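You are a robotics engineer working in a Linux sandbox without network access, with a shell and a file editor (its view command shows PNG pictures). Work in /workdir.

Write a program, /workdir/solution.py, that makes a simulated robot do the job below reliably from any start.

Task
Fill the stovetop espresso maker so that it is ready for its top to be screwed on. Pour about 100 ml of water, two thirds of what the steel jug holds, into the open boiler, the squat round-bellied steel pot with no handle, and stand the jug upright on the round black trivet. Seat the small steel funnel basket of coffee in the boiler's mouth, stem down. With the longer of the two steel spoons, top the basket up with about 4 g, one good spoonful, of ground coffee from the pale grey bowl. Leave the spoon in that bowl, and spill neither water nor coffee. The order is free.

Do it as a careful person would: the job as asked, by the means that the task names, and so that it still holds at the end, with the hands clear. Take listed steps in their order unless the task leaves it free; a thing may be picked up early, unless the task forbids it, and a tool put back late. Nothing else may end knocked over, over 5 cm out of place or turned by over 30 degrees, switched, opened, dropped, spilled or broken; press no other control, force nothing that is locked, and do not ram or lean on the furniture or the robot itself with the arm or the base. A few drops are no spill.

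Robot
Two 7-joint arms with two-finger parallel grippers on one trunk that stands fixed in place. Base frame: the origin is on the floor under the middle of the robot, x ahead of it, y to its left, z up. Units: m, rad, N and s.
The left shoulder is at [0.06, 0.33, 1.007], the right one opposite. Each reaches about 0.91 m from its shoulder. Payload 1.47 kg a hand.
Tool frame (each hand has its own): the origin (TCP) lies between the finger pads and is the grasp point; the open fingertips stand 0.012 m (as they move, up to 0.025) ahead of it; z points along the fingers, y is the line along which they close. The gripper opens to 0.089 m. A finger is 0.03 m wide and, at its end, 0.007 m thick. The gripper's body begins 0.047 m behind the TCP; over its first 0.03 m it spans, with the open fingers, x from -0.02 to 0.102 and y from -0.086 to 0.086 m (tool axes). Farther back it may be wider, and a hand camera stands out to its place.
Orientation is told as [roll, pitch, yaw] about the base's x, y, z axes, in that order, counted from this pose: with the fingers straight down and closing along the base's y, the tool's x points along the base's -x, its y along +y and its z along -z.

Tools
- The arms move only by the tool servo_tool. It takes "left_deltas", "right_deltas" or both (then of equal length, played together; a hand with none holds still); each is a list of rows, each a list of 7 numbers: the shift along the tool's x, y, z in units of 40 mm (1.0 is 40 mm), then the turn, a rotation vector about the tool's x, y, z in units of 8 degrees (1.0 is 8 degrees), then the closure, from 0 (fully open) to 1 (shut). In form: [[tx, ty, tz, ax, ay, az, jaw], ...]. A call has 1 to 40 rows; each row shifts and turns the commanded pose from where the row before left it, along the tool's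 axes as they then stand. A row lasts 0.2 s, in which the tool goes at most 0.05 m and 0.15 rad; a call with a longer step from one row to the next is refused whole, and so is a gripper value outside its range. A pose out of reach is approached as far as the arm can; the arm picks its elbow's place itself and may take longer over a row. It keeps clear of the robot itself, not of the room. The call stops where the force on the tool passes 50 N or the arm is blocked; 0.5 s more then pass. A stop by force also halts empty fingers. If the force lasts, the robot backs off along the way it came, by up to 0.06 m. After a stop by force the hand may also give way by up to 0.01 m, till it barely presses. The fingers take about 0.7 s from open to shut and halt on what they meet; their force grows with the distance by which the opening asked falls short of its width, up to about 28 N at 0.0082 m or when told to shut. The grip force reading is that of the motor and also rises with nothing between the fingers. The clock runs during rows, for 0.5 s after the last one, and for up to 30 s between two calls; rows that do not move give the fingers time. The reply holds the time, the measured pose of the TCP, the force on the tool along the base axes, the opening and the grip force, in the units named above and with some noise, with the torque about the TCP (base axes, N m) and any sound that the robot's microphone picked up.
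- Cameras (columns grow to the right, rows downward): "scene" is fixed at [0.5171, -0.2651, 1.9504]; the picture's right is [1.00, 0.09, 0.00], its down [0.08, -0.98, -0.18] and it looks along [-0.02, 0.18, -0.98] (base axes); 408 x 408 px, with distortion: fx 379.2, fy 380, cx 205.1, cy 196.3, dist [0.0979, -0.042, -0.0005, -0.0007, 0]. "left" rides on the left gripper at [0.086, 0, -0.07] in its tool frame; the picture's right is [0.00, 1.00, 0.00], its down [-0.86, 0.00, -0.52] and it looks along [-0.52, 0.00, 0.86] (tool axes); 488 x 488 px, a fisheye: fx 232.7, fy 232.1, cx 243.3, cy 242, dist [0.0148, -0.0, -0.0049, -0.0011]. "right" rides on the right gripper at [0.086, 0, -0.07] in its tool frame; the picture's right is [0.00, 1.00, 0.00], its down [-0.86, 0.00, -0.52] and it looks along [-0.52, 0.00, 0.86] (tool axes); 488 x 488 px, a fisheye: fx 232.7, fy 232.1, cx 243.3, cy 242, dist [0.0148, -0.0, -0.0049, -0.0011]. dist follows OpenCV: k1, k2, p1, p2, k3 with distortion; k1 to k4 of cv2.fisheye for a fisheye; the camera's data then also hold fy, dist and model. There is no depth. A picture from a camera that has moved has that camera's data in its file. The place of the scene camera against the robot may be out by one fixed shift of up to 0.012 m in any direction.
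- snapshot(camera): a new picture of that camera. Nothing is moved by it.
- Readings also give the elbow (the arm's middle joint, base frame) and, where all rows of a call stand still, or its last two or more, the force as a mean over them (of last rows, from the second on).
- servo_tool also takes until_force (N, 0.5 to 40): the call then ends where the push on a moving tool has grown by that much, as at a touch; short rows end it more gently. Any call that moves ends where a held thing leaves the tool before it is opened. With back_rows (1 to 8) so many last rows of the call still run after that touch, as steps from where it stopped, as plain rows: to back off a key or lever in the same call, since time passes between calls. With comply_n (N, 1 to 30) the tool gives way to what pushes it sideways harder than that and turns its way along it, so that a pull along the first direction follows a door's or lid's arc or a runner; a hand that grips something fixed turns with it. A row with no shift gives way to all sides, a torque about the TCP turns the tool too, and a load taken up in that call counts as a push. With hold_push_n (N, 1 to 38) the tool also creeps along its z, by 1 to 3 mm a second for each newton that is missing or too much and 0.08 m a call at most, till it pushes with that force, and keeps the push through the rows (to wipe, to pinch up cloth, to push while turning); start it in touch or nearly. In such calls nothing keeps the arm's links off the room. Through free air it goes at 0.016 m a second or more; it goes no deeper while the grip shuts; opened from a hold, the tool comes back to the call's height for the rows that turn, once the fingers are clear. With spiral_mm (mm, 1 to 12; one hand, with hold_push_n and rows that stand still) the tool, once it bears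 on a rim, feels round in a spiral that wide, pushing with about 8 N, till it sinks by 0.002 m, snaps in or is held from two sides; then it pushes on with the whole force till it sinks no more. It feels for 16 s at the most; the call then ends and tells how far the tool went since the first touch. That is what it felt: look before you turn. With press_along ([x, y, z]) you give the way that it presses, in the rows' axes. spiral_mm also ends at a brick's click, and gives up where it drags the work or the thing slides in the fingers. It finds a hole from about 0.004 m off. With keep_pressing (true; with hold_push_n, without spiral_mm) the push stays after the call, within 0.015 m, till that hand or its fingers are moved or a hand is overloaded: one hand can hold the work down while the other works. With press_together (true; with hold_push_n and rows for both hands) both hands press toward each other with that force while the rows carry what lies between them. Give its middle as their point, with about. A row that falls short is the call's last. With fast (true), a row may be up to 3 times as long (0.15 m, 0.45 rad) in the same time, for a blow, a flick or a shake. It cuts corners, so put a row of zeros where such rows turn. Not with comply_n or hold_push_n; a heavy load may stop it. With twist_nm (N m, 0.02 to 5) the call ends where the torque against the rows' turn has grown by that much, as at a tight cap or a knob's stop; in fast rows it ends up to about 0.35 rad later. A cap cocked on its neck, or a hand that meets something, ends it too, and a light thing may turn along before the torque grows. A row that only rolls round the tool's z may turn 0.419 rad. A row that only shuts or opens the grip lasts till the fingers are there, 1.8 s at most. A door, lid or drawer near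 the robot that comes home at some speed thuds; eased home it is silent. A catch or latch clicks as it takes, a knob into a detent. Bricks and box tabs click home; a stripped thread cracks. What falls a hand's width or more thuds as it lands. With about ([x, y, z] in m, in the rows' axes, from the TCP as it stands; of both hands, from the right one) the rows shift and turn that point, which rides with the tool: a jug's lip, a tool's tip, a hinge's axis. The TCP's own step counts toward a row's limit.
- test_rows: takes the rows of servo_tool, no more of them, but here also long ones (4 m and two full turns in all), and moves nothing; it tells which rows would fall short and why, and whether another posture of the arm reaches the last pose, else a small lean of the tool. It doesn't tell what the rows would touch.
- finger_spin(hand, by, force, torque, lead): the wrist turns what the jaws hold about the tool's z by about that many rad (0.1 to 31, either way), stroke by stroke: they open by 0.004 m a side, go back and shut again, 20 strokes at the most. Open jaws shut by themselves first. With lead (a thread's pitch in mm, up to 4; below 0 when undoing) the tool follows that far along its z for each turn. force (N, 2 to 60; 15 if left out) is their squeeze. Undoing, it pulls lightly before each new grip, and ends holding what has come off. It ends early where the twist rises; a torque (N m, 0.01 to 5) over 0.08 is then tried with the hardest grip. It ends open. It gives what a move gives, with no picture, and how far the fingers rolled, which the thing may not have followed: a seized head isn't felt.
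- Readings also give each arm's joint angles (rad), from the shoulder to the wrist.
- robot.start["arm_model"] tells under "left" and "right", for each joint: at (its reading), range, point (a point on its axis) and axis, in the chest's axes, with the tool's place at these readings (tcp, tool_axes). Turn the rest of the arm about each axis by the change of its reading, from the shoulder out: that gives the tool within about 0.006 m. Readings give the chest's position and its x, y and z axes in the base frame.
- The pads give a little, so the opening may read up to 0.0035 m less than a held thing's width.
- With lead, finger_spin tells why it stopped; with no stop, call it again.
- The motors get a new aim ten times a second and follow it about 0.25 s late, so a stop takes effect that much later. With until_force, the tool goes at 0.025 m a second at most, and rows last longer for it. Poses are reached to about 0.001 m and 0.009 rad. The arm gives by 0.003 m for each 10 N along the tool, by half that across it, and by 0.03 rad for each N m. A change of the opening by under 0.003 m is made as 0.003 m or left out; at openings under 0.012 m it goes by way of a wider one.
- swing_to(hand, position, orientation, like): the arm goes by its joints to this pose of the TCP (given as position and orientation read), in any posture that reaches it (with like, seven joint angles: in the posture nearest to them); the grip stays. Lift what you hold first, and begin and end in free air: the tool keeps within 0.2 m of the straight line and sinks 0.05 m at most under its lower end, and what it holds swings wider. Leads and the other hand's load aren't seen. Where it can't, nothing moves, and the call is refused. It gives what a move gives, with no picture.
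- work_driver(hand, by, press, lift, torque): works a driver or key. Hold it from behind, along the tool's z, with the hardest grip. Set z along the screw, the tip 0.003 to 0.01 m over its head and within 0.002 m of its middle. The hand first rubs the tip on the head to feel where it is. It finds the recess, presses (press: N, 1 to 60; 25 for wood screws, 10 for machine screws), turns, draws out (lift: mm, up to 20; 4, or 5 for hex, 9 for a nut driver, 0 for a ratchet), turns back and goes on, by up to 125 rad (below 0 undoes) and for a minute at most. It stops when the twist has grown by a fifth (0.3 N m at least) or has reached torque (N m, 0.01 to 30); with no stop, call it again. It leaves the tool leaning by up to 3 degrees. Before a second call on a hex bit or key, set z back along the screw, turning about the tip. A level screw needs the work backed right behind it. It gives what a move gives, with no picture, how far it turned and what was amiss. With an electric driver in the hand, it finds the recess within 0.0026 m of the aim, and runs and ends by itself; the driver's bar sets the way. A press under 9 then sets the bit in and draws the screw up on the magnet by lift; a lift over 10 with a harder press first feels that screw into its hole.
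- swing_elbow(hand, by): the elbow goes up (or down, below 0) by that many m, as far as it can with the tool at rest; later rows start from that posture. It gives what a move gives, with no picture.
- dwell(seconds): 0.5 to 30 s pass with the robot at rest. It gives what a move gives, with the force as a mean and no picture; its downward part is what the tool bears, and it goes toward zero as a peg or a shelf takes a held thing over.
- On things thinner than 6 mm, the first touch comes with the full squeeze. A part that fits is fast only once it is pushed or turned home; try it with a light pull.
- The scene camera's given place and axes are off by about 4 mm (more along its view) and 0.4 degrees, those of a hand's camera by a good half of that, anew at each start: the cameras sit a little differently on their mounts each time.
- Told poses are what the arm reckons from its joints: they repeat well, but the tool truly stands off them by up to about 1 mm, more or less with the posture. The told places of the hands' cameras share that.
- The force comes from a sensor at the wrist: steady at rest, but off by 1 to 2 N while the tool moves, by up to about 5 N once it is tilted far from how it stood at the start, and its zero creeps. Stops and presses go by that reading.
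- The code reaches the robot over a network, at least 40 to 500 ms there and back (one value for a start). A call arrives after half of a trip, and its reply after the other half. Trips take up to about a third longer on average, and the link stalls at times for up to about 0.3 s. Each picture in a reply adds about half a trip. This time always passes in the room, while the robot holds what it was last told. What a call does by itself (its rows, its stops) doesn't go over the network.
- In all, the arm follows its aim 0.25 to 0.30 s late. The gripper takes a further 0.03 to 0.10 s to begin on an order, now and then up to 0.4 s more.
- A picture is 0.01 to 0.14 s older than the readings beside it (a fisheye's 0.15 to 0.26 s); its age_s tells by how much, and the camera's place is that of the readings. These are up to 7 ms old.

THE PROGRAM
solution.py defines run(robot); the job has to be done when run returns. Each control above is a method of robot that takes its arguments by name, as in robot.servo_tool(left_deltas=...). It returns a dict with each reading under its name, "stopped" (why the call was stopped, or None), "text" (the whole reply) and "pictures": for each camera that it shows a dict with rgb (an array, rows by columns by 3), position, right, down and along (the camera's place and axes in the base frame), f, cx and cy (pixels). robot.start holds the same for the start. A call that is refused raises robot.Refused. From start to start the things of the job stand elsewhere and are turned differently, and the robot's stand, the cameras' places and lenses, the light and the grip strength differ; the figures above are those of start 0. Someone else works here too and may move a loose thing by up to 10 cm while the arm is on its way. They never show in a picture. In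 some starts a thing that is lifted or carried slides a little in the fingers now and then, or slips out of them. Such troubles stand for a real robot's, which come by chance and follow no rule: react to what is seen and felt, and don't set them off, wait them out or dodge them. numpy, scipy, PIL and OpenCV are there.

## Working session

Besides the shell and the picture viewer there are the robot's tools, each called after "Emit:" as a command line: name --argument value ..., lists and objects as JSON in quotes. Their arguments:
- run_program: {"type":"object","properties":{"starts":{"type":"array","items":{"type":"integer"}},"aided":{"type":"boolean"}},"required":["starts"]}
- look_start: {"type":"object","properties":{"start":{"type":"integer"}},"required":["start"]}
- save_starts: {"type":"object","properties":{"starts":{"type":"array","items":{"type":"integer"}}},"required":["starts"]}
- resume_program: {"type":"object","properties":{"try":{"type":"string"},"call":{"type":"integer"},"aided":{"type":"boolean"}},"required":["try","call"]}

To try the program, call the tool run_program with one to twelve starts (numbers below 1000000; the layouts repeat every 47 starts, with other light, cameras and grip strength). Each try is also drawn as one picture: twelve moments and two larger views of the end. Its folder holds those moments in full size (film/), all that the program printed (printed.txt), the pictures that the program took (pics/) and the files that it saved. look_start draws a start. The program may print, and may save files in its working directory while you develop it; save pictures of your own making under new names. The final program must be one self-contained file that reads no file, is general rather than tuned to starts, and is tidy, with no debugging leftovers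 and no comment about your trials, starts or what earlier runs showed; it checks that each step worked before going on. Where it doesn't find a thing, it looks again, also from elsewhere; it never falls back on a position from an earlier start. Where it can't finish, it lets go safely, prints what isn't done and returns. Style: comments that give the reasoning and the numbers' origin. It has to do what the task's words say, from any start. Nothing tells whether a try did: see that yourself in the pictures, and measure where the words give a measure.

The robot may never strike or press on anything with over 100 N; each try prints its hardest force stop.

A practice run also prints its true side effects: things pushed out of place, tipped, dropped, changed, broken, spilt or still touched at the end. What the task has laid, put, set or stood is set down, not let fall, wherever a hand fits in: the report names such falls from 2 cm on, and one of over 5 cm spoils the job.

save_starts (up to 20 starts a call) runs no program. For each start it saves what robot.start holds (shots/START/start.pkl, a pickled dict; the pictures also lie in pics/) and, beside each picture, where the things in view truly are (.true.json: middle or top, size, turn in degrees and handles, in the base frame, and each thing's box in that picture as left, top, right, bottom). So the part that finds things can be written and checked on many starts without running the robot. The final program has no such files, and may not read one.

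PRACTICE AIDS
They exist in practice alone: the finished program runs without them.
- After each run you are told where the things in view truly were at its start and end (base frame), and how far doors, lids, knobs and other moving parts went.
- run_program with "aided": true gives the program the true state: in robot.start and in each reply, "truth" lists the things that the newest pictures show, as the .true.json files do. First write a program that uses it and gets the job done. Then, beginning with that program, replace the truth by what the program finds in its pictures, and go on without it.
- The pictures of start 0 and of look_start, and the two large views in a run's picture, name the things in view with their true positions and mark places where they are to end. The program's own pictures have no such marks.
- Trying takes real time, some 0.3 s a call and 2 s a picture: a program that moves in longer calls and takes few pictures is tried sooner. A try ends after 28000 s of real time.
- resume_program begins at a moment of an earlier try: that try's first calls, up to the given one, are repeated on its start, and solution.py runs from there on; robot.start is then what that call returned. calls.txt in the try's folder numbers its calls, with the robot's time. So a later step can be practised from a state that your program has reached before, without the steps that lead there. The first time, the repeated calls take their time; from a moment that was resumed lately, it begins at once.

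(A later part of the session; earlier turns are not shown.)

```bash
cd /workdir; cat src/c_arm.py; sed -n 1,330p src/d_job.py
```

```text
# ---------------------------------------------------------------- the arms

class Arm:
    """One arm: its newest readings, a model of its joints, and smooth moves."""

    def __init__(self, robot, side):
        self.robot, self.side, self.reply = robot, side, robot.start
        self.outward = 1 if side == 'left' else -1
        self.jaw = 0.0
        self.mount = None   # how its camera is off, once measured
        model = robot.start['arm_model'][side]
        chest, axes = np.array(robot.start['chest position']), np.array(robot.start['chest axes'])
        self.rest = np.array(model['at'])
        self.low, self.high = np.array(model['range']).T
        self.points = chest + np.array(model['point']) @ axes
        self.axes = np.array(model['axis']) @ axes
        self.axes /= np.linalg.norm(self.axes, axis=1, keepdims=True)
        self.crosses = [np.cross(np.eye(3), axis) for axis in self.axes]
        self.tool = pose(chest + np.array(model['tcp']) @ axes,
                         Rotation.from_matrix((np.array(model['tool_axes']) @ axes).T).as_matrix())
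        self.shoulder = self.points[0]

    def read(self, name):
        return np.array(self.reply[f'{self.side}_{name}'], float)

    @property
    def now(self):
        axes = Rotation.from_euler('xyz', self.read('orientation')).as_matrix() @ hand(np.pi)
        return pose(self.read('position'), axes)

    @property
    def gap(self):
        return float(self.read('finger_gap'))

    def away(self, point):
        """The bearing from the shoulder to a point."""
        return bearing_of(point[:2] - self.shoulder[:2])

    # ---- the model; all of it takes stacks of joint angles

    def chain(self, angles):
        """The tool's pose, and each joint's place and axis."""
        count = len(angles)
        spin, shift = np.tile(np.eye(3), (count, 1, 1)), np.zeros((count, 3))
        points, axes = np.empty((2, count, 7, 3))
        for i, cross in enumerate(self.crosses):
            change = (angles[:, i] - self.rest[i])[:, None, None]
            points[:, i], axes[:, i] = spin @ self.points[i] + shift, spin @ self.axes[i]
            spin = spin @ (np.eye(3) + np.sin(change) * cross + (1 - np.cos(change)) * (cross @ cross))
            shift = points[:, i] - spin @ self.points[i]
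        moved = np.tile(np.eye(4), (count, 1, 1))
        moved[:, :3, :3], moved[:, :3, 3] = spin, shift
        return moved @ self.tool, points, axes

    def follow(self, angles, goals, rounds):
        """Go to the goals with the least motion of the joints, as the robot's servo does."""
        for _ in range(rounds):
            tools, points, axes = self.chain(angles)
            twist = Rotation.from_matrix(goals[:, :3, :3] @ tools[:, :3, :3].swapaxes(1, 2)).as_rotvec()
            error = np.hstack([goals[:, :3, 3] - tools[:, :3, 3], twist])
            rates = np.concatenate([np.cross(axes, tools[:, None, :3, 3] - points), axes], 2)
            step = (rates @ np.linalg.solve(rates.swapaxes(1, 2) @ rates + 1e-4 * np.eye(6), error[..., None]))[..., 0]
            angles = angles + step / np.maximum(1, np.abs(step).max(1, keepdims=True) / 0.5)
        return angles

    def postures(self, goals):
        """Five postures for each goal, with the elbow up and more or less to one side."""
        sense = np.sign(self.axes[0, 2])
        seeds = [[sense * self.away(goal[:3, 3]) - swivel, 0.4, swivel, 1.4, 0, 1.3,
                  -sense * wrap(bearing_of(goal[:3, 1]) + np.pi / 2 - self.away(goal[:3, 3]))]
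                 for goal in goals for swivel in (0, -0.5, 0.5, -1.1, 1.1)]
        return wrap(self.follow(np.array(seeds), np.repeat(goals, 5, 0), 14))

    def balls(self, angles, gap, load=()):
        """The hand, its load and the forearm as spheres (x, y, z, radius), fingertips first."""
        tools, points, _ = self.chain(angles)
        fingers = [(0, side * y, z, radius) for y, z, radius in (
            (gap / 2 + 0.004, 0.005, 0.016), (gap / 2 + 0.016, -0.025, 0.02),
            (gap / 4 + 0.043, -0.06, 0.021), (0.025, -0.068, 0.022)) for side in (1, -1)]
        body = [(0, 0, -0.112, 0.058), (0, 0, -0.19, 0.05), (0.086, 0, -0.082, 0.027)]
        held = np.array(fingers + body + list(load))
        links = [points[:, 3] + (points[:, 4] - points[:, 3]) * share for share in (0, 0.35, 0.7, 1)]
        centres = np.concatenate([held[:, :3] @ tools[:, :3, :3].swapaxes(1, 2) + tools[:, None, :3, 3],
                                  np.stack(links, 1)], 1)
        radii = np.tile(np.r_[held[:, 3], [0.07] * 4], (len(angles), 1))
        return np.concatenate([centres, radii[..., None]], 2)

    def bulk(self, load):
        """The whole arm as it stands now, as spheres. The robot keeps the other wrist 0.23 from the shoulder."""
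        angles = self.read('joint angles')[None]
        elbow = self.chain(angles)[1][0, 3]
        return np.vstack([self.balls(angles, self.gap, load)[0], [*self.shoulder, 0.14], [*(self.shoulder + elbow) / 2, 0.11]])

    # ---- real moves

    def rows(self, route):
        """The servo's rows from each pose of a route to the next."""
        steps = np.linalg.solve(route[:-1], route[1:])
        turns = Rotation.from_matrix(steps[:, :3, :3]).as_rotvec()
        return np.column_stack([steps[:, :3, 3] / 0.04, turns / (8 * DEG), np.full(len(steps), self.jaw)]).tolist()

    def reaches(self, route):
        """Whether the robot agrees that the hand can go through these poses. Nothing moves."""
        reply = self.robot.test_rows(**{f'{self.side}_deltas': self.rows(np.array([self.now, *route]))})
        return 'every row is in reach' in reply

    def move(self, route, speed=0.2, spin=0.6, jaw=None, **stops):
        """Go through these poses, easing in and out. Tells whether the move was stopped."""
        self.jaw = self.jaw if jaw is None else jaw
        route = np.array([self.now, *route])
        distance, angle = apart(route[:-1], route[1:])
        clock = np.r_[0, np.cumsum(np.maximum(distance / speed, angle / spin) + 1e-6)]
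        # A row lasts 0.2 s; the first and last two are shorter steps.
        count = int(np.ceil(clock[-1] / 0.2)) + (2 if clock[-1] > 0.2 else 0)
        pace = np.minimum(np.minimum(np.arange(1, count + 1), np.arange(count, 0, -1)), 3)
        places = np.interp(np.cumsum(pace) / pace.sum() * clock[-1], clock, np.arange(len(route)))
        legs = np.minimum(places.astype(int), len(route) - 2)
        steps = [route[0]] + [blend(route[leg], route[leg + 1], place - leg) for leg, place in zip(legs, places)]
        for batch in np.array_split(self.rows(np.array(steps)), int(np.ceil(count / 40))):
            self.reply = self.robot.servo_tool(**{f'{self.side}_deltas': batch.tolist()}, **stops)
            if self.reply['stopped']:
                return True
        return False

    def go(self, route, **pace):
        """A move through free air, which has to arrive."""
        if self.move(route, **pace):
            raise Setback(f'the {self.side} hand was stopped: {self.reply["stopped"]}')
        distance, angle = apart(self.now, route[-1])
        if distance > 0.008 or angle > 0.05:
            raise Setback(f'the {self.side} hand fell short')

    def feel(self, goal, force, speed=0.012):
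        """Creep toward a goal till the push has grown by `force`. Tells whether it touched."""
        return self.move([goal], speed=speed, until_force=force)

    def grip(self, jaw):
        self.jaw = jaw
        self.reply = self.robot.servo_tool(**{f'{self.side}_deltas': [[0] * 6 + [jaw]]})

    def slide(self, goal):
        """Creep to a goal past things close by. Tells whether it got there; one stop may be a mere jolt."""
        for _ in range(2):
            if not self.feel(goal, 2.5, speed=0.025) or apart(self.now, goal)[0] < 0.004:
                return True
        return False

    def choose(self, purpose, plans):
        """The first of the plans that the robot agrees to, from where the hand is."""
        for plan in plans[:10]:
            if self.reaches(plan.route):
                return plan
        raise Setback(f'the {self.side} arm has no way to {purpose}')

    def swing(self, purpose, plans):
        """Go by the joints to the start of the first plan that the robot will swing to. Returns that plan."""
        for plan in plans[:10]:
            goal = plan.route[0]
            orientation = Rotation.from_matrix(goal[:3, :3] @ hand(np.pi).T).as_euler('xyz')
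            try:
                self.reply = self.robot.swing_to(hand=self.side, position=goal[:3, 3].tolist(),
                                                 orientation=orientation.tolist(), like=plan.angles[0].tolist())
            except self.robot.Refused:
                continue
            if self.reply['stopped']:
                raise Setback(f'the {self.side} arm was stopped: {self.reply["stopped"]}')
            return self.choose(purpose, [plan])
        raise Setback(f'the {self.side} arm has no way to {purpose}')

    def lift_force(self, seconds=0.5):
        """The upward force on the hand at rest."""
        self.reply = self.robot.dwell(seconds=seconds)
        return self.read('mean force')[2]


# ---------------------------------------------------------------- the job

Option = namedtuple('Option', 'cost route note', defaults=[None])
Plan = namedtuple('Plan', 'cost route note angles')
# The way of a `point` of a held thing at a `target`. Each step tells how far that point is along a
# bearing from the target's middle and over its rim, and the degrees that the thing's x dips and rolls.
Path = namedtuple('Path', 'target point steps')
Step = namedtuple('Step', 'along up dip roll', defaults=[0])

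OPEN_GAP = 0.089
# The opening of the shut fingers when they hold each thing.
HELD_GAP = {'jug': (0.070, 0.087), 'basket': (0.055, 0.0682), 'spoon': (0.001, 0.018)}
# How far each thing is apt to slide along the tool's axes and to turn about them; for the spoon, those of its neck.
SLACK = {'jug': (0.012, 0.002, 0.006, 3 * DEG, 6 * DEG, 3 * DEG),
         'basket': (0.003, 0.001, 0.003, 1 * DEG, 5 * DEG, 1 * DEG),
         'spoon': (0.002, 0.001, 0.001, 12 * DEG, 1.5 * DEG, 0)}
# What is carried, as spheres (x, y, z, radius) in its own frame.
LOAD = {
    'jug': [(*(0.028 * heading(angle * DEG))[:2], -0.095, 0.016) for angle in range(0, 360, 60)]
    + [(0, 0, -0.03, 0.045), (0.06, 0, -0.045, 0.03)],
    'basket': [(0, 0, -0.005, 0.035), (0, 0, -0.048, 0.012)],
    'spoon': [(0.012, 0, 0.004, 0.018), (-0.012, 0, 0.004, 0.018), (-0.15, 0, -0.003, 0.012)],
}
# From this height up, a hand's joints may swing it about over everything on the counter.
SAFE_HEIGHT = 1.13

# Where the left hand looks over the counter from (x, y, z, bearing, lean); the right hand mirrors it.
# The views differ in place, bearing and lean, so that they also show how the camera sits.
SURVEY = [(0.42, 0.27, 1.16, -100, 10), (0.54, 0.14, 1.18, -15, 30), (0.37, 0.20, 1.13, 25, 10)]

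# The jug is held from the side with one finger through its handle, whose opening spans 0.945
# to 0.995. Should it slide, it hangs on that finger, 0.02 lower; so it is carried with the
# fingers level and its base 0.045 over the boiler. The finger under the spout needs 0.035 over
# the rim. The spout stays 0.01 short of the middle, as the water leaves it forward.
JUG_GRIP_HEIGHT = 0.969
POURING = Path('boiler', (-0.043, 0, 0), [(0.01, 0.155, 0), (0.01, 0.135, -25), (0.01, 0.11, -50),
                                          (0.01, 0.075, -50), (0.01, 0.035, -62), (0.01, 0.035, -86)])
# The first step is beside the trivet, where hand and jug leave it in view of the scene camera.
STANDING = Path('trivet', (0, 0, -JUG_HEIGHT), [(0.15, 0.095, 0), (0, 0.095, 0), (0, 0.04, 0), (0, 0, 0)])
WATER_ML = 100
JUG_ML = 150    # as 100 ml are two thirds of it
# Degrees of tilt, and the millilitres that stay in this jug at that tilt (measured, good to 3 ml).
TILTS, KEPT_ML = np.array([(62, 190), (66, 150), (70, 114), (74, 83), (78, 59), (81, 45), (83.5, 35), (86, 26)]).T
NEWTON_PER_ML = 0.00981
# During a pour, the force sensor's zero creeps by up to the weight of this much water.
CREEP_ML = 20

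# The basket is held from the side with the fingers' upper edge 0.007 under its rim. Should it slip,
# its flange lands on them. This is the hand's pose in the basket's frame, turned so that the first
# step of the path leaves the boiler in view beside the basket.
BASKET_GRIP = pose(-0.007 * Z, hand(50 * DEG, 78 * DEG)) @ pose((-0.015, 0, -0.008))
LODGING = Path('boiler', (0, 0, 0), [(-0.13, 0.085, 0), (0, 0.085, 0), (0, 0.052, 0)])
FLANGE_RADIUS = 0.034
# How far the fingertips are ahead of the TCP when they hold the flange.
FLANGE_TIPS = 0.0185

# The spoon is pinched by its neck. There it arches highest over the hob and is nearly square;
# further back it is flat and rolls over between the pads.
SPOON_GRIP_BACK = 0.060
# The neck there, in the spoon's frame. It rises toward the head.
NECK = pose((-SPOON_GRIP_BACK, 0, 0.001), turn(Y, -7.5 * DEG))
SPOON_JAW = 0.7
# The coffee lies 0.02 under the bowl's rim. The head goes in steeply, flattens as it goes on, and rises level.
SCOOPING = Path('bowl', (0, 0, 0), [(0, 0.048, 0), (-0.012, 0.018, 40), (-0.004, -0.0155, 40), (0.011, -0.0235, 28),
                                    (0.017, -0.0135, 15), (0.016, 0.013, 0), (0.005, 0.038, 0)])
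# Coffee starts to slide off the tip at about 30 degrees. The last of it needs 75, which a roll
# gives with far less reach than a steeper dip. From the first step, head and basket are seen apart.
TIPPING = Path('boiler', (0.029, 0, 0), [(-0.1, 0.04, 0), (0.016, 0.035, 0), (0.016, 0.02, 0), (0.010, 0.008, 25),
                                         (0.006, 0.007, 45), (0.008, 0.009, 52, -30), (0.012, 0.011, 55, -85), (0.012, 0.022, 55, -85)])
# The head on the coffee and the handle on the rim, with most of the weight inside the bowl.
LEAVING = Path('bowl', (0, 0, 0), [(0.01, 0.048, 0), (0.018, 0.013, 20), (0.018, -0.013, 14)])

# A spoonful lies on the front half of the head and covers nearly all of that; empty, none of it looks brown.
HEAPED = 0.45


def ranked(plans):
    return sorted(plans, key=lambda plan: plan.cost)


def least_cost(plans):
    return min((plan.cost for plan in plans), default=np.inf)


def with_sequel(plans, sequels, count=8):
    """Of the best plans, those from whose end the work can go on, with the cost of that added."""
    return ranked(plan._replace(cost=plan.cost + sequel.cost) for plan in plans[:count] for sequel in sequels(plan)[:1])


def upturned(spoon):
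    return spoon[2, 3] < (RIM['spoon'] + UPTURNED_RIM) / 2


def skewed(spoon, degrees):
    """A spoon's frame after a turn about its neck."""
    return spoon @ pose(-SPOON_GRIP_BACK * X, turn(Z, degrees * DEG)) @ pose(SPOON_GRIP_BACK * X)


class Job:
    def __init__(self, robot):
        self.robot = robot
        self.left, self.right = Arm(robot, 'left'), Arm(robot, 'right')
        self.things = {}            # name: frame, for what stands about
        self.holder = None          # the arm that holds something,
        self.held = None            # that thing's name,
        self.in_hand = None         # its frame in the tool's,
        self.origin = None          # and the frame in which it stood
        self.fill = JUG_ML          # millilitres in the jug at first,
        self.kept = JUG_ML          # and those left by the steepest tilt so far
        self.lodged = False         # the basket lies in the boiler's mouth
        self.fit_to_scoop = False   # the spoon was last taken in a grip that can scoop
        self.tipped = False         # the spoon has been tipped over the basket
        self.lost = None            # what has left the fingers, or was not where it should be
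        self.variety = 0.0          # how much chance adds to a plan's cost, so that a new try goes another way
        self.chance = np.random.default_rng(0)

    def other(self, arm):
        return self.left if arm is self.right else self.right

    # ---- planning

    def distances(self, balls, touching):
        """From spheres (x, y, z, radius) to each standing thing that they may not touch."""
        found = []
        for name, thing in self.things.items():
            for offset, radius, top in BULK[name] if name not in touching else []:
                aside = np.linalg.norm(balls[..., :2] - thing[:2, 3] - offset * thing[:2, 0], axis=-1) - radius
                above = balls[..., 2] - thing[2, 3] - top
                found.append(np.hypot(aside.clip(0), above.clip(0)) + np.maximum(aside, above).clip(None, 0) - balls[..., 3])
        return found

    def clearances(self, arm, balls, touching):
        """For an arm's stacks of spheres, the least distance to each obstacle."""
        centres, radii = balls[..., :3], balls[..., 3]
        # Jars and pans stand well behind the things of the job; none of them is higher than 1.15.
        places = {self.held: self.origin, **self.things}
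        back = max([0.7] + [places[name][0, 3] + BULK[name][0][1] for name in BULK if name in places]) + 0.1
        gaps = self.distances(balls, touching) + [np.maximum(back - centres[..., 0], centres[..., 2] - 1.15) - radii]
        # Cups stand to the left of the hob.
        gaps.append(np.max([0.5 - centres[..., 0], 0.57 - centres[..., 1], centres[..., 2] - 0.97], 0) - radii)
        # The fingers may go down to the counter, the rest may not.
        gaps.append(centres[..., 4:, 2] - radii[..., 4:] - HOB)
        other = self.other(arm)
        load = self.load(self.held, self.in_hand) if other is self.holder else []
        gaps.append(np.min([np.linalg.norm(centres - ball[:3], axis=-1) - radii - ball[3] - 0.02 for ball in other.bulk(load)], 0))
        return np.stack([gap.min(-1) for gap in gaps], -1)

    @staticmethod
    def load(name, in_hand):
        return [(*(in_hand @ (x, y, z, 1))[:3], radius) for x, y, z, radius in LOAD[name]]

    def plans(self, arm, options, swing=False, start=None, gap=OPEN_GAP, load=(), touching=()):
        """The options that the arm can follow, best first.

        With `swing` the arm first goes by its joints to the start of a route, in a posture of
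        its choice; else it sets out from where it is, or from the joint angles `start`.
        """
        if not options:
            return []
        routes = np.array([option.route for option in options])
        start = arm.read('joint angles') if start is None else start
        if swing:
            angles = arm.postures(routes[:, 0])
            routes = np.repeat(routes, len(angles) // len(options), 0)
            trail = [start + (angles - start) * share for share in np.linspace(0, 1, 6)]
        else:
            angles = np.tile(start, (len(options), 1))
            routes = np.concatenate([arm.chain(angles)[0][:, None], routes], 1)
            trail = [angles]
        first, miss = len(trail) - 1, apart(arm.chain(angles)[0], routes[:, 0])[0]
        for leg in range(routes.shape[1] - 1):
            distance, angle = apart(routes[:, leg], routes[:, leg + 1])
            count = int(max(distance.max() / 0.05, angle.max() / 0.3)) + 1
            for step in range(count):
                goals = blend(routes[:, leg], routes[:, leg + 1], (step + 1) / count)
                angles = arm.follow(angles, goals, 3)
                distance, angle = apart(arm.chain(angles)[0], goals)
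                miss = np.maximum(miss, distance + 0.1 * angle)
                trail.append(angles)
        trail = np.stack(trail, 1)

        def least(margins):
            """Margins are shares of a comfortable one. What is too tight at the start only must not get worse."""
            return margins[:, 1:].min(1) - (margins[:, 0] - 0.05).clip(None, 0)

        # The elbow is straight at 0.4 rad, and the arm gets in its own way with the elbow or
        # the wrist folded beyond about 2.8 rad.
        low, high = arm.low + 0.05, arm.high - 0.05
        low[3], high[3], high[5] = 0.62, 2.75, 2.6
        joints = least(np.minimum(trail - low, high - trail) / 0.35)
        able = np.flatnonzero((miss < 0.002) & (joints.min(1) > 0))
        if not len(able):
            return []
        balls = arm.balls(trail[able].reshape(-1, 7), gap, load)
        room = least(self.clearances(arm, balls, touching).reshape(len(able), trail.shape[1], -1) / 0.03)
        margins = np.hstack([joints[able], room])
        travel = np.abs(np.diff(trail[able], axis=1)).max(2).sum(1)
        # A swivelled shoulder brings the elbow down, so that counts against a route too.
        costs = ((1 - margins).clip(0) ** 2).sum(1) + 0.05 * travel + 0.1 * np.abs(trail[able, :, 2]).max(1)
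        # Near a straight wrist the servo may go either way round, so the model cannot be trusted there.
        costs += 2 * (1 - np.abs(trail[able, first:, 5]).min(1) / 0.45).clip(0) ** 2
        costs += self.chance.uniform(0, self.variety, len(costs))
        found = []
        for index, cost, margin in zip(able, costs, margins.min(1)):
            option = options[index * len(options) // len(routes)]
            if margin > 0:
                found.append(Plan(option.cost + cost, option.route, option.note, trail[index, first:]))
        return ranked(found)

    @staticmethod
    def overhead(arm, frame, height=SAFE_HEIGHT):
        """A pose raised to `height`, and drawn in as far as the arm needs to reach it."""
        raised = at_height(frame, max(height, frame[2, 3]))
        # The wrist lies 0.26 behind the TCP and easily gets 0.66 from the shoulder.
        wrist = raised[:3, 3] - 0.26 * raised[:3, 2] - arm.shoulder
        excess = np.hypot(*wrist[:2]) - np.sqrt(0.66 ** 2 - wrist[2] ** 2)
        return shifted(raised, -max(excess, 0) * heading(bearing_of(wrist)))

    def poses(self, path, bearing, in_hand=None):
        """The hand's poses for a path."""
        in_hand = self.in_hand if in_hand is None else in_hand
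        found = []
        for along, up, dip, roll in (Step(*step) for step in path.steps):
            axes = turn(Z, bearing) @ turn(Y, dip * DEG) @ turn(X, roll * DEG) @ in_hand[:3, :3].T
            if path.point == POURING.point or (path is STANDING and len(found) < 2):
                axes = levelled(axes)
            place = self.things[path.target][:3, 3] + along * heading(bearing) + up * Z
            found.append(pose(place - axes @ (in_hand @ (*path.point, 1))[:3], axes))
        return found

    def deliveries(self, arm, name, in_hand, path, start=None):
        """Plans to lift a held thing, carry it to a path and go through that, from any bearing."""
        start = arm.read('joint angles') if start is None else start
        now = arm.chain(start[None])[0][0]
        facing = bearing_of((now @ in_hand)[:, 0])
        first = self.poses(path, facing, in_hand)[0]
        lifted = self.overhead(arm, pose(now[:3, 3], first[:3, :3]), first[2, 3])
        options = []
        for bearing in np.arange(0, 360, 15) * DEG:
            poses = self.poses(path, bearing, in_hand)
            options += [Option(0, [lifted, *way, *poses[1:]], bearing) for way in ways(lifted, poses[0])]
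        return self.plans(arm, options, start=start, gap=np.mean(HELD_GAP[name]), load=self.load(name, in_hand),
                          touching=[name, path.target])

    # ---- free hands

    def rise(self, arm):
        if arm.now[2, 3] < SAFE_HEIGHT - 0.01:
            arm.go([self.overhead(arm, arm.now, arm.now[2, 3] + 0.06), self.overhead(arm, arm.now)], speed=0.15)
        # Half-shut fingers would be in the camera's way.
        if arm.jaw and arm is not self.holder:
            arm.grip(0.0)

    def park(self, arm):
        """Take an empty hand out to its side, clear of the counter and of the other arm's work."""
        spot = np.array([0.30, 0.48 * arm.outward, 1.22])
        if arm is not self.holder and np.linalg.norm(arm.now[:3, 3] - spot) > 0.02:
            self.rise(arm)
            options = [Option(0, [pose(spot, hand(bearing * DEG))]) for bearing in range(0, 360, 30)]
            arm.swing('park', self.plans(arm, options, swing=True))

    def either_arm(self, purpose, plans):
        """Swing an arm to the start of its best plan, and return both. One that is out over the counter has the first try."""
        for arm in sorted((self.left, self.right), key=lambda arm: arm.now[1, 3] * arm.outward):
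            self.park(self.other(arm))
            self.rise(arm)
            found = plans(arm)
            if found:
                return arm, arm.swing(purpose, found)
        raise Setback(f'there is no way to {purpose}')

    # ---- looking

    def view(self, arm=None):
        """A new picture from a hand, or else from the scene camera."""
        camera = arm.side if arm else 'scene'
        return View(self.robot.snapshot(camera=camera)['pictures'][camera], arm and arm.mount)

    def tour(self, arm, shift):
        """Views of the whole counter from an empty hand. The first tour also measures how its camera sits."""
        self.park(self.other(arm))
        self.rise(arm)
        pictures = []
        for x, y, z, bearing, lean in SURVEY:
            spot = pose((x + shift, (y - shift) * arm.outward, z), hand(bearing * DEG * arm.outward, lean * DEG))
            plans = self.plans(arm, [Option(0, [spot])], swing=True)
            if plans:
                arm.swing('look round', plans)
                pictures.append(self.view(arm).picture)
        if arm.mount is None:
            arm.mount = mount_error([self.robot.start['pictures'][arm.side]] + pictures)
        return [View(picture, arm.mount) for picture in pictures]

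    def find(self, name, views, guess, reach):
        """A thing's likeliest frame within reach of a guess, and how well it agrees."""
        def free(place):
            near = [other for other, thing in self.things.items() if np.linalg.norm(thing[:2, 3] - place[:2]) < 0.055]
            # The shorter spoon lies with the cups, beyond the left edge of this area.
            return 0.25 < place[0] < 0.97 and abs(place[1]) < 0.55 and set(near) <= {name, 'trivet'}

        shape = name
        if name == 'boiler' and self.lodged:
            shape = 'basket'
        elif name == 'spoon' and upturned(guess):
            shape = 'upturned spoon'
        # A thing is seldom moved, so a fit where it last stood needs less proof.
        return locate(views, shape, guess, reach, free, trust=0.08 * self.known(name))

    def known(self, name):
        return name in self.things and name != self.lost

    def survey(self):
        """Find all that is not in a hand, anywhere on the counter; what is missed is sought from other places."""
        guesses = {name: self.things.get(name, pose((0.6, 0, RIM[name]))) for name in RIM
                   if name != self.held and not (name == 'basket' and self.lodged)}
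        views = []
        # With more views a chance fit gets rarer, so a weaker one will do; a close look tests it before any grip.
        for shift, enough in ((0, SURE), (0.08, SURE - 0.02), (-0.08, SURE - 0.05)):
            for arm in (self.left, self.right):
                views += [self.view(arm)] if arm is self.holder else self.tour(arm, shift)
            for name, guess in list(guesses.items()):
                heights = (RIM[name], UPTURNED_RIM) if name == self.lost == 'spoon' else (guess[2, 3],)
                fits = [self.find(name, views, at_height(guess, height), 0.2 if self.known(name) else 0.5) for height in heights]
                frame, score = max(fits, key=lambda pair: pair[1])
                if score > (SURE if self.known(name) else enough):
                    self.things[name] = frame
                    del guesses[name]
            if not guesses:
```

```bash
cd /workdir; sed -n 331,660p src/d_job.py
```

```text
                self.lost = None
                return
        # What has been seen before may merely be hidden now; each step takes its own close look.
        if set(guesses) - set(self.things):
            raise Setback(f'the {" and the ".join(guesses)} cannot be found')

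    def stayed(self, name, view, needed=True):
        """Find a thing again, which someone may have moved by 0.1. Tells whether it is still in its place, or None if it isn't seen."""
        old = self.things[name]
        new, score = self.find(name, [view], old, 0.13)
        distance, angle = apart(old, new) if score > 0 else (0, 0)
        elsewhere = distance > 0.025 or angle > 25 * DEG
        # To believe a single view that a thing is elsewhere takes more than a bare find.
        if score < SURE + 0.07 * elsewhere:
            if needed:
                self.lost = name
                raise Setback(f'the {name} is not to be seen where it was')
            return None
        # The scene camera may be off by 0.02, so it only corrects a place that has clearly changed.
        if view.fisheye or elsewhere:
            self.things[name] = new
        return bool(apart(old, self.things[name])[0] < 0.012 and angle < 10 * DEG)

    def approach(self, arm, name, plans, jaw=0.0):
        """Bring an empty hand close to a thing, and return the rest of its route, aimed by a last look.

        `plans` gives the ways to a frame of the thing: the pose to swing to, the pose close by, the grip.
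        """
        self.park(self.other(arm))
        for _ in range(4):
            self.rise(arm)
            planned, seen = self.things[name], False
            plan = arm.swing(f'take the {name}', plans(planned))
            for look, step in enumerate((blend(plan.route[0], plan.route[1], 0.5), plan.route[1], None)):
                # The last look has to show the thing. The fingers may hide the spoon then, so for it an earlier one will do.
                there = self.stayed(name, self.view(arm), needed=step is None and not (seen and name == 'spoon'))
                if there is False:
                    break
                seen = seen or there
                if step is None:
                    return [self.things[name] @ np.linalg.solve(planned, step) for step in plan.route[1:]]
                arm.go([step], jaw=jaw if look else 0.0)
        raise Setback(f'the {name} does not stay in its place')

    # ---- holding

    def take(self, arm, name):
        """Shut the fingers on a thing."""
        arm.grip(1.0)
        self.holder, self.held, self.origin = arm, name, self.things.pop(name)
        self.in_hand = np.linalg.solve(arm.now, self.origin)
        self.carry([])

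    def holds(self):
        least, most = HELD_GAP[self.held]
        return least < self.holder.gap < most

    def carry(self, route, **pace):
        if route:
            self.holder.go(route, **pace)
        if not self.holds():
            raise Setback(f'the {self.held} is not in the fingers (opening {self.holder.gap:.3f})')

    def inspect(self):
        """See how the held thing lies in the fingers now. Returns the view."""
        arm, view = self.holder, self.view(self.holder)
        # The light spoon hardly slides: less than could be seen among the coffee's reflections.
        if self.held != 'spoon':
            frame, score = fit([view], self.held, arm.now @ self.in_hand, SLACK[self.held], arm.now, count=800)
            if score < SURE / 2:
                raise Setback(f'the {self.held} is not to be seen in the fingers')
            self.in_hand = np.linalg.solve(arm.now, frame)
        return view

    def deliver(self, purpose, path, step=0, sequel=None):
        """Carry what is held to a step of a path, and check the target from there. Returns the path's bearing."""
        arm, name = self.holder, self.held
        self.park(self.other(arm))
        for _ in range(3):
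            self.inspect()
            plans = self.deliveries(arm, name, self.in_hand, path)
            if sequel:
                plans = with_sequel(plans, lambda plan: self.deliveries(arm, name, self.in_hand, sequel, plan.angles[-1]))
            plan = arm.choose(purpose, plans)
            self.carry(plan.route[:1], speed=0.08, spin=0.3)
            self.carry(plan.route[1:5], speed=0.12, spin=0.45)
            self.carry(plan.route[5:5 + step], speed=0.08, spin=0.3)
            view = self.inspect()
            # The jug hides the trivet from the hand's camera; the scene camera is right above it.
            if self.stayed(path.target, self.view() if path is STANDING else view):
                return plan.note
        raise Setback(f'the {path.target} does not stay in its place')

    def set_down(self, down):
        """Lower what is held till it stands. A stop by force can be a mere jolt, so press once to be sure."""
        arm = self.holder
        for _ in range(4):
            if not arm.feel(shifted(down, -0.01 * Z), 3):
                break
            touching = arm.lift_force()
            arm.go([shifted(arm.now, -0.0015 * Z)])
            if arm.lift_force() - touching > 1:
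                return
        raise Setback(f'the {self.held} found nothing to stand on')

    def release(self, height, jaw=0.0):
        """Let go of a thing whose rim is then at `height`."""
        frame = self.holder.now @ self.in_hand
        self.holder.grip(jaw)
        self.things[self.held] = pose((*frame[:2, 3], height), turn(Z, bearing_of(frame[:, 0])))
        self.holder = self.held = None

    # ---- water

    def hook_plans(self, jugs):
        """Ways to take the jug from either side, for each of its frames, that lead on to the pour."""
        options = []
        for jug in jugs:
            for side in (1, -1):
                # Leaning further, the wrist would come too near the counter.
                axes = hand(bearing_of(jug[:, 0]) + side * np.pi / 2, 82 * DEG)
                # The spout makes the body reach further on its side.
                grip = pose(jug[:3, 3] - 0.003 * jug[:3, 0] + (JUG_GRIP_HEIGHT - RIM['jug']) * Z, axes)
                before = shifted(grip, -0.07 * axes[:, 2])
                options.append(Option(0, [at_height(before, SAFE_HEIGHT), before, grip], jug))
        return with_sequel(
            self.plans(self.right, options, swing=True, touching=['jug']),
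            lambda plan: self.deliveries(self.right, 'jug', np.linalg.solve(plan.route[-1], plan.note), POURING, plan.angles[-1]))

    def turn_jug(self):
        """Take the jug from above and turn it, just clear of the counter, so that its handle can be hooked."""
        arm, lift = self.right, 0.012 * Z

        def hooks(jug):
            return self.hook_plans([pose(jug[:3, 3], turn(Z, bearing * DEG)) for bearing in range(0, 360, 20)])

        def turns(angles, in_hand, goals):
            now = shifted(arm.chain(angles[None])[0][0], lift)
            options = [Option(goal.cost, [now, *way]) for goal in goals
                       for way in ways(now, shifted(goal.note @ np.linalg.inv(in_hand), lift))]
            return self.plans(arm, options, start=angles, load=self.load('jug', in_hand)[-2:], touching=['jug'])

        def plans(jug):
            # The rim stays 0.005 under the palm.
            grips = [pose(jug[:3, 3] - 0.042 * Z, hand(bearing_of(jug[:, 0]) + facing)) for facing in (0, np.pi)]
            options = [Option(0, [self.overhead(arm, grip), shifted(grip, 0.085 * Z), grip]) for grip in grips]
            goals = hooks(jug)
            return with_sequel(self.plans(arm, options, swing=True, touching=['jug']),
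                               lambda plan: turns(plan.angles[-1], np.linalg.solve(plan.route[-1], jug), goals))

        above, grip = self.approach(arm, 'jug', plans)
        arm.go([above], speed=0.05)
        if not arm.slide(grip):
            raise Setback('the fingers did not pass round the jug')
        jug = self.things['jug']
        plan = arm.choose('turn the jug', turns(arm.read('joint angles'), np.linalg.solve(arm.now, jug), hooks(jug)))
        self.take(arm, 'jug')
        try:
            self.carry([shifted(plan.route[0], 0.004 * Z)], speed=0.04)
            self.carry([shifted(step, 0.004 * Z) for step in plan.route[1:]], speed=0.06)
        finally:
            self.set_down(shifted(arm.now, -lift))
            self.release(jug[2, 3])
            arm.go([shifted(arm.now, 0.07 * Z)], speed=0.08)

    def lift_jug(self):
        arm = self.right
        if self.held == 'jug':
            return
        self.park(self.left)
        self.rise(arm)
        # A cost over 1.3 means that a whole margin is used up; with the handle well placed it is about 0.6.
        if least_cost(self.hook_plans([self.things['jug']])) > 1.3:
            self.turn_jug()
        before, grip = self.approach(arm, 'jug', lambda jug: self.hook_plans([jug]))
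        arm.go([before], speed=0.05)
        if not arm.slide(grip):
            arm.slide(before)
            raise Setback('the fingers did not pass round the jug')
        self.take(arm, 'jug')
        self.carry([shifted(arm.now, 0.02 * Z)], speed=0.05)

    def weigh(self, frame):
        """The upward force at a pose. Each move leaves the sensor off by some 0.1 N, so take several."""
        forces = []
        for _ in range(6):
            self.carry([shifted(frame, 0.008 * Z), frame], speed=0.05)
            forces.append(self.holder.lift_force())
        return np.mean(forces)

    @property
    def poured(self):
        return self.fill - self.kept

    def tilt_jug(self, bearing, wanted):
        """Pour till the jug, as seen in the fingers, has stood for long enough at the tilt that lets out `wanted` ml in all."""
        if not self.stayed('boiler', self.inspect()):
            raise Setback('the boiler has been moved')
        along, up, start = POURING.steps[-2]
        tilt = np.interp(wanted - self.fill, -KEPT_ML, TILTS)

        def steps(*tilts):
            return self.poses(POURING._replace(steps=[(along, up, -tilt) for tilt in tilts]), bearing)

        self.carry(steps(-start), speed=0.08, spin=0.2)
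        reached = -start
        try:
            for goal in (tilt - 3, tilt):
                self.carry(steps(*np.linspace(reached, max(goal, reached), 3)[1:]), spin=0.07)
                self.holder.lift_force(1.5)
                self.inspect()
                reached = tilt_of(self.holder.now @ self.in_hand) / DEG
                self.kept = min(self.kept, np.interp(reached, TILTS, KEPT_ML))
            self.holder.lift_force(1.5)
        finally:
            self.carry(steps(-start), spin=0.3)
        self.carry(self.poses(POURING, bearing)[3:4], speed=0.08, spin=0.3)

    def pour(self):
        self.lift_jug()
        # Upright, the jug hides the boiler from the hand's camera.
        bearing = self.deliver('pour', POURING, step=2)
        if not self.poured:
            # Water cannot be taken back, so a first pour stops well short. Its weight checks how full the jug was.
            ready = self.poses(POURING, bearing)[3]
            before = self.weigh(ready)
            self.tilt_jug(bearing, 0.7 * WATER_ML)
            surplus = (self.weigh(pose(self.holder.now[:3, 3], ready[:3, :3])) - before) / NEWTON_PER_ML - self.poured
            self.fill += surplus - np.clip(surplus, -CREEP_ML, CREEP_ML)
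        for _ in range(2):
            if self.poured < WATER_ML - 8:
                self.tilt_jug(bearing, WATER_ML)
        self.carry(self.poses(POURING, bearing)[2::-1], speed=0.08, spin=0.4)
        if self.poured < WATER_ML - 20:
            raise Setback(f'only {self.poured:.0f} ml are in the boiler')

    def unhook(self, height):
        """Let go of the standing jug and draw the finger out through the middle of its handle."""
        arm = self.holder
        self.release(height)
        level = at_height(arm.now, min(arm.now[2, 3], height + JUG_GRIP_HEIGHT - RIM['jug'] + 0.008))
        if not (arm.slide(level) and arm.slide(shifted(level, -0.07 * level[:3, 2]))):
            raise Setback('the finger is caught in the handle')

    def stand_jug(self):
        arm = self.right
        self.lift_jug()
        bearing = self.deliver('stand the jug', STANDING)
        self.carry(self.poses(STANDING, bearing)[1:3], speed=0.1, spin=0.3)
        self.inspect()
        near, down = self.poses(STANDING, bearing)[2:]
        self.carry([blend(near, down, 0.3)], speed=0.05, spin=0.3)
        self.set_down(down)
        self.unhook(RIM['trivet'] + JUG_HEIGHT)
        self.rise(arm)
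        self.stayed('jug', self.view(arm))
        if apart(self.things['jug'], at_height(self.things['trivet'], self.things['jug'][2, 3]))[0] > 0.04:
            raise Setback('the jug is not in the middle of the trivet')

    # ---- basket

    def basket_plans(self, arm, basket):
        """Ways to take the basket from any side that lead on to the boiler."""
        options = []
        for bearing in range(0, 360, 15):
            grip = pose(basket[:3, 3], turn(Z, bearing * DEG)) @ BASKET_GRIP
            before = shifted(grip, -0.06 * grip[:3, 2])
            options.append(Option(0, [at_height(before, SAFE_HEIGHT), before, grip]))
        return with_sequel(self.plans(arm, options, swing=True, touching=['basket']),
                           lambda plan: self.deliveries(arm, 'basket', np.linalg.inv(BASKET_GRIP), LODGING, plan.angles[-1]))

    def lift_basket(self):
        if self.held == 'basket':
            return
        self.park(self.right)
        self.park(self.left)
        arm = min((self.left, self.right), key=lambda arm: least_cost(self.basket_plans(arm, self.things['basket'])))
        before, grip = self.approach(arm, 'basket', lambda basket: self.basket_plans(arm, basket))
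        arm.go([before, grip], speed=0.04)
        # It stands on its stem and tips easily, so the fingers close in small steps.
        for jaw in (0.2, 0.26, 0.3, 0.34, 0.38):
            arm.grip(jaw)
        self.things['basket'] = grip @ np.linalg.inv(BASKET_GRIP)
        self.take(arm, 'basket')

    def lodge_basket(self):
        """Lower the basket into the boiler's mouth till the fingers are on the rim, and let it sink off them."""
        self.lift_basket()
        arm = self.holder
        bearing = self.deliver('bring the basket', LODGING)
        self.carry(self.poses(LODGING, bearing)[1:2], speed=0.08)
        self.inspect()
        over, near = self.poses(LODGING, bearing)[1:]
        self.carry([over, near], speed=0.04)
        if not arm.feel(shifted(near, -0.028 * Z), 2):
            self.carry([over], speed=0.04)
            raise Setback('the boiler is not under the basket')
        arm.grip(0.28)
        self.release(SEATED_RIM, 0.1)
        del self.things['basket']
        self.lodged = True
        arm.go([shifted(arm.now, 0.005 * Z), shifted(arm.now, 0.02 * Z - 0.05 * arm.now[:3, 2])], speed=0.05)

    def cocked(self, bearing, tilt):
        """The frame of a basket that has caught in the boiler's mouth, with its flange on the rim at a bearing."""
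        middle = at_height(self.things['boiler'], SEATED_RIM)[:3, 3]
        # Its cup leans on the rim there, which brings it off the middle.
        return pose(middle + np.sin(tilt) * (FLANGE_RADIUS * Z + 0.013 * heading(bearing)), turn(Z, bearing) @ turn(Y, tilt))

    def see_basket(self):
        """How the basket lies in the boiler. One view of a ring leaves its tilt in doubt, so there are two."""
        middle = self.things['boiler'][:3, 3]
        routes = [[pose(middle + along * heading(bearing) + up * Z, hand(bearing, 25 * DEG)) for along, up in ((-0.03, 0.14), (-0.14, 0.07))]
                  for bearing in np.arange(0, 360, 30) * DEG]
        arm, plan = self.either_arm('look at the basket', lambda arm: self.plans(arm, [Option(0, route) for route in routes], swing=True))
        views = [self.view(arm)]
        arm.go(plan.route[1:])
        views.append(self.view(arm))
        fits = []
        for tilt in (0, 12, 22):
            frames = np.array([self.cocked(bearing * DEG, tilt * DEG) for bearing in range(0, 360, 15)])
            guess = frames[agreement(views, 'basket', frames, 0.003).argmax()]
            fits.append(fit(views, 'basket', guess, (0.003, 0.003, 0.002, 3 * DEG, 3 * DEG, 0)))
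        frame, score = max(fits, key=lambda pair: pair[1])
        if score < SURE or not has_its_colours(views, 'basket', frame):
            raise Setback('the basket is not to be seen in the boiler')
        return frame

    def straighten(self, basket):
        """Take a cocked basket from above, stand it upright with its stem in the boiler, and lower it home."""
```

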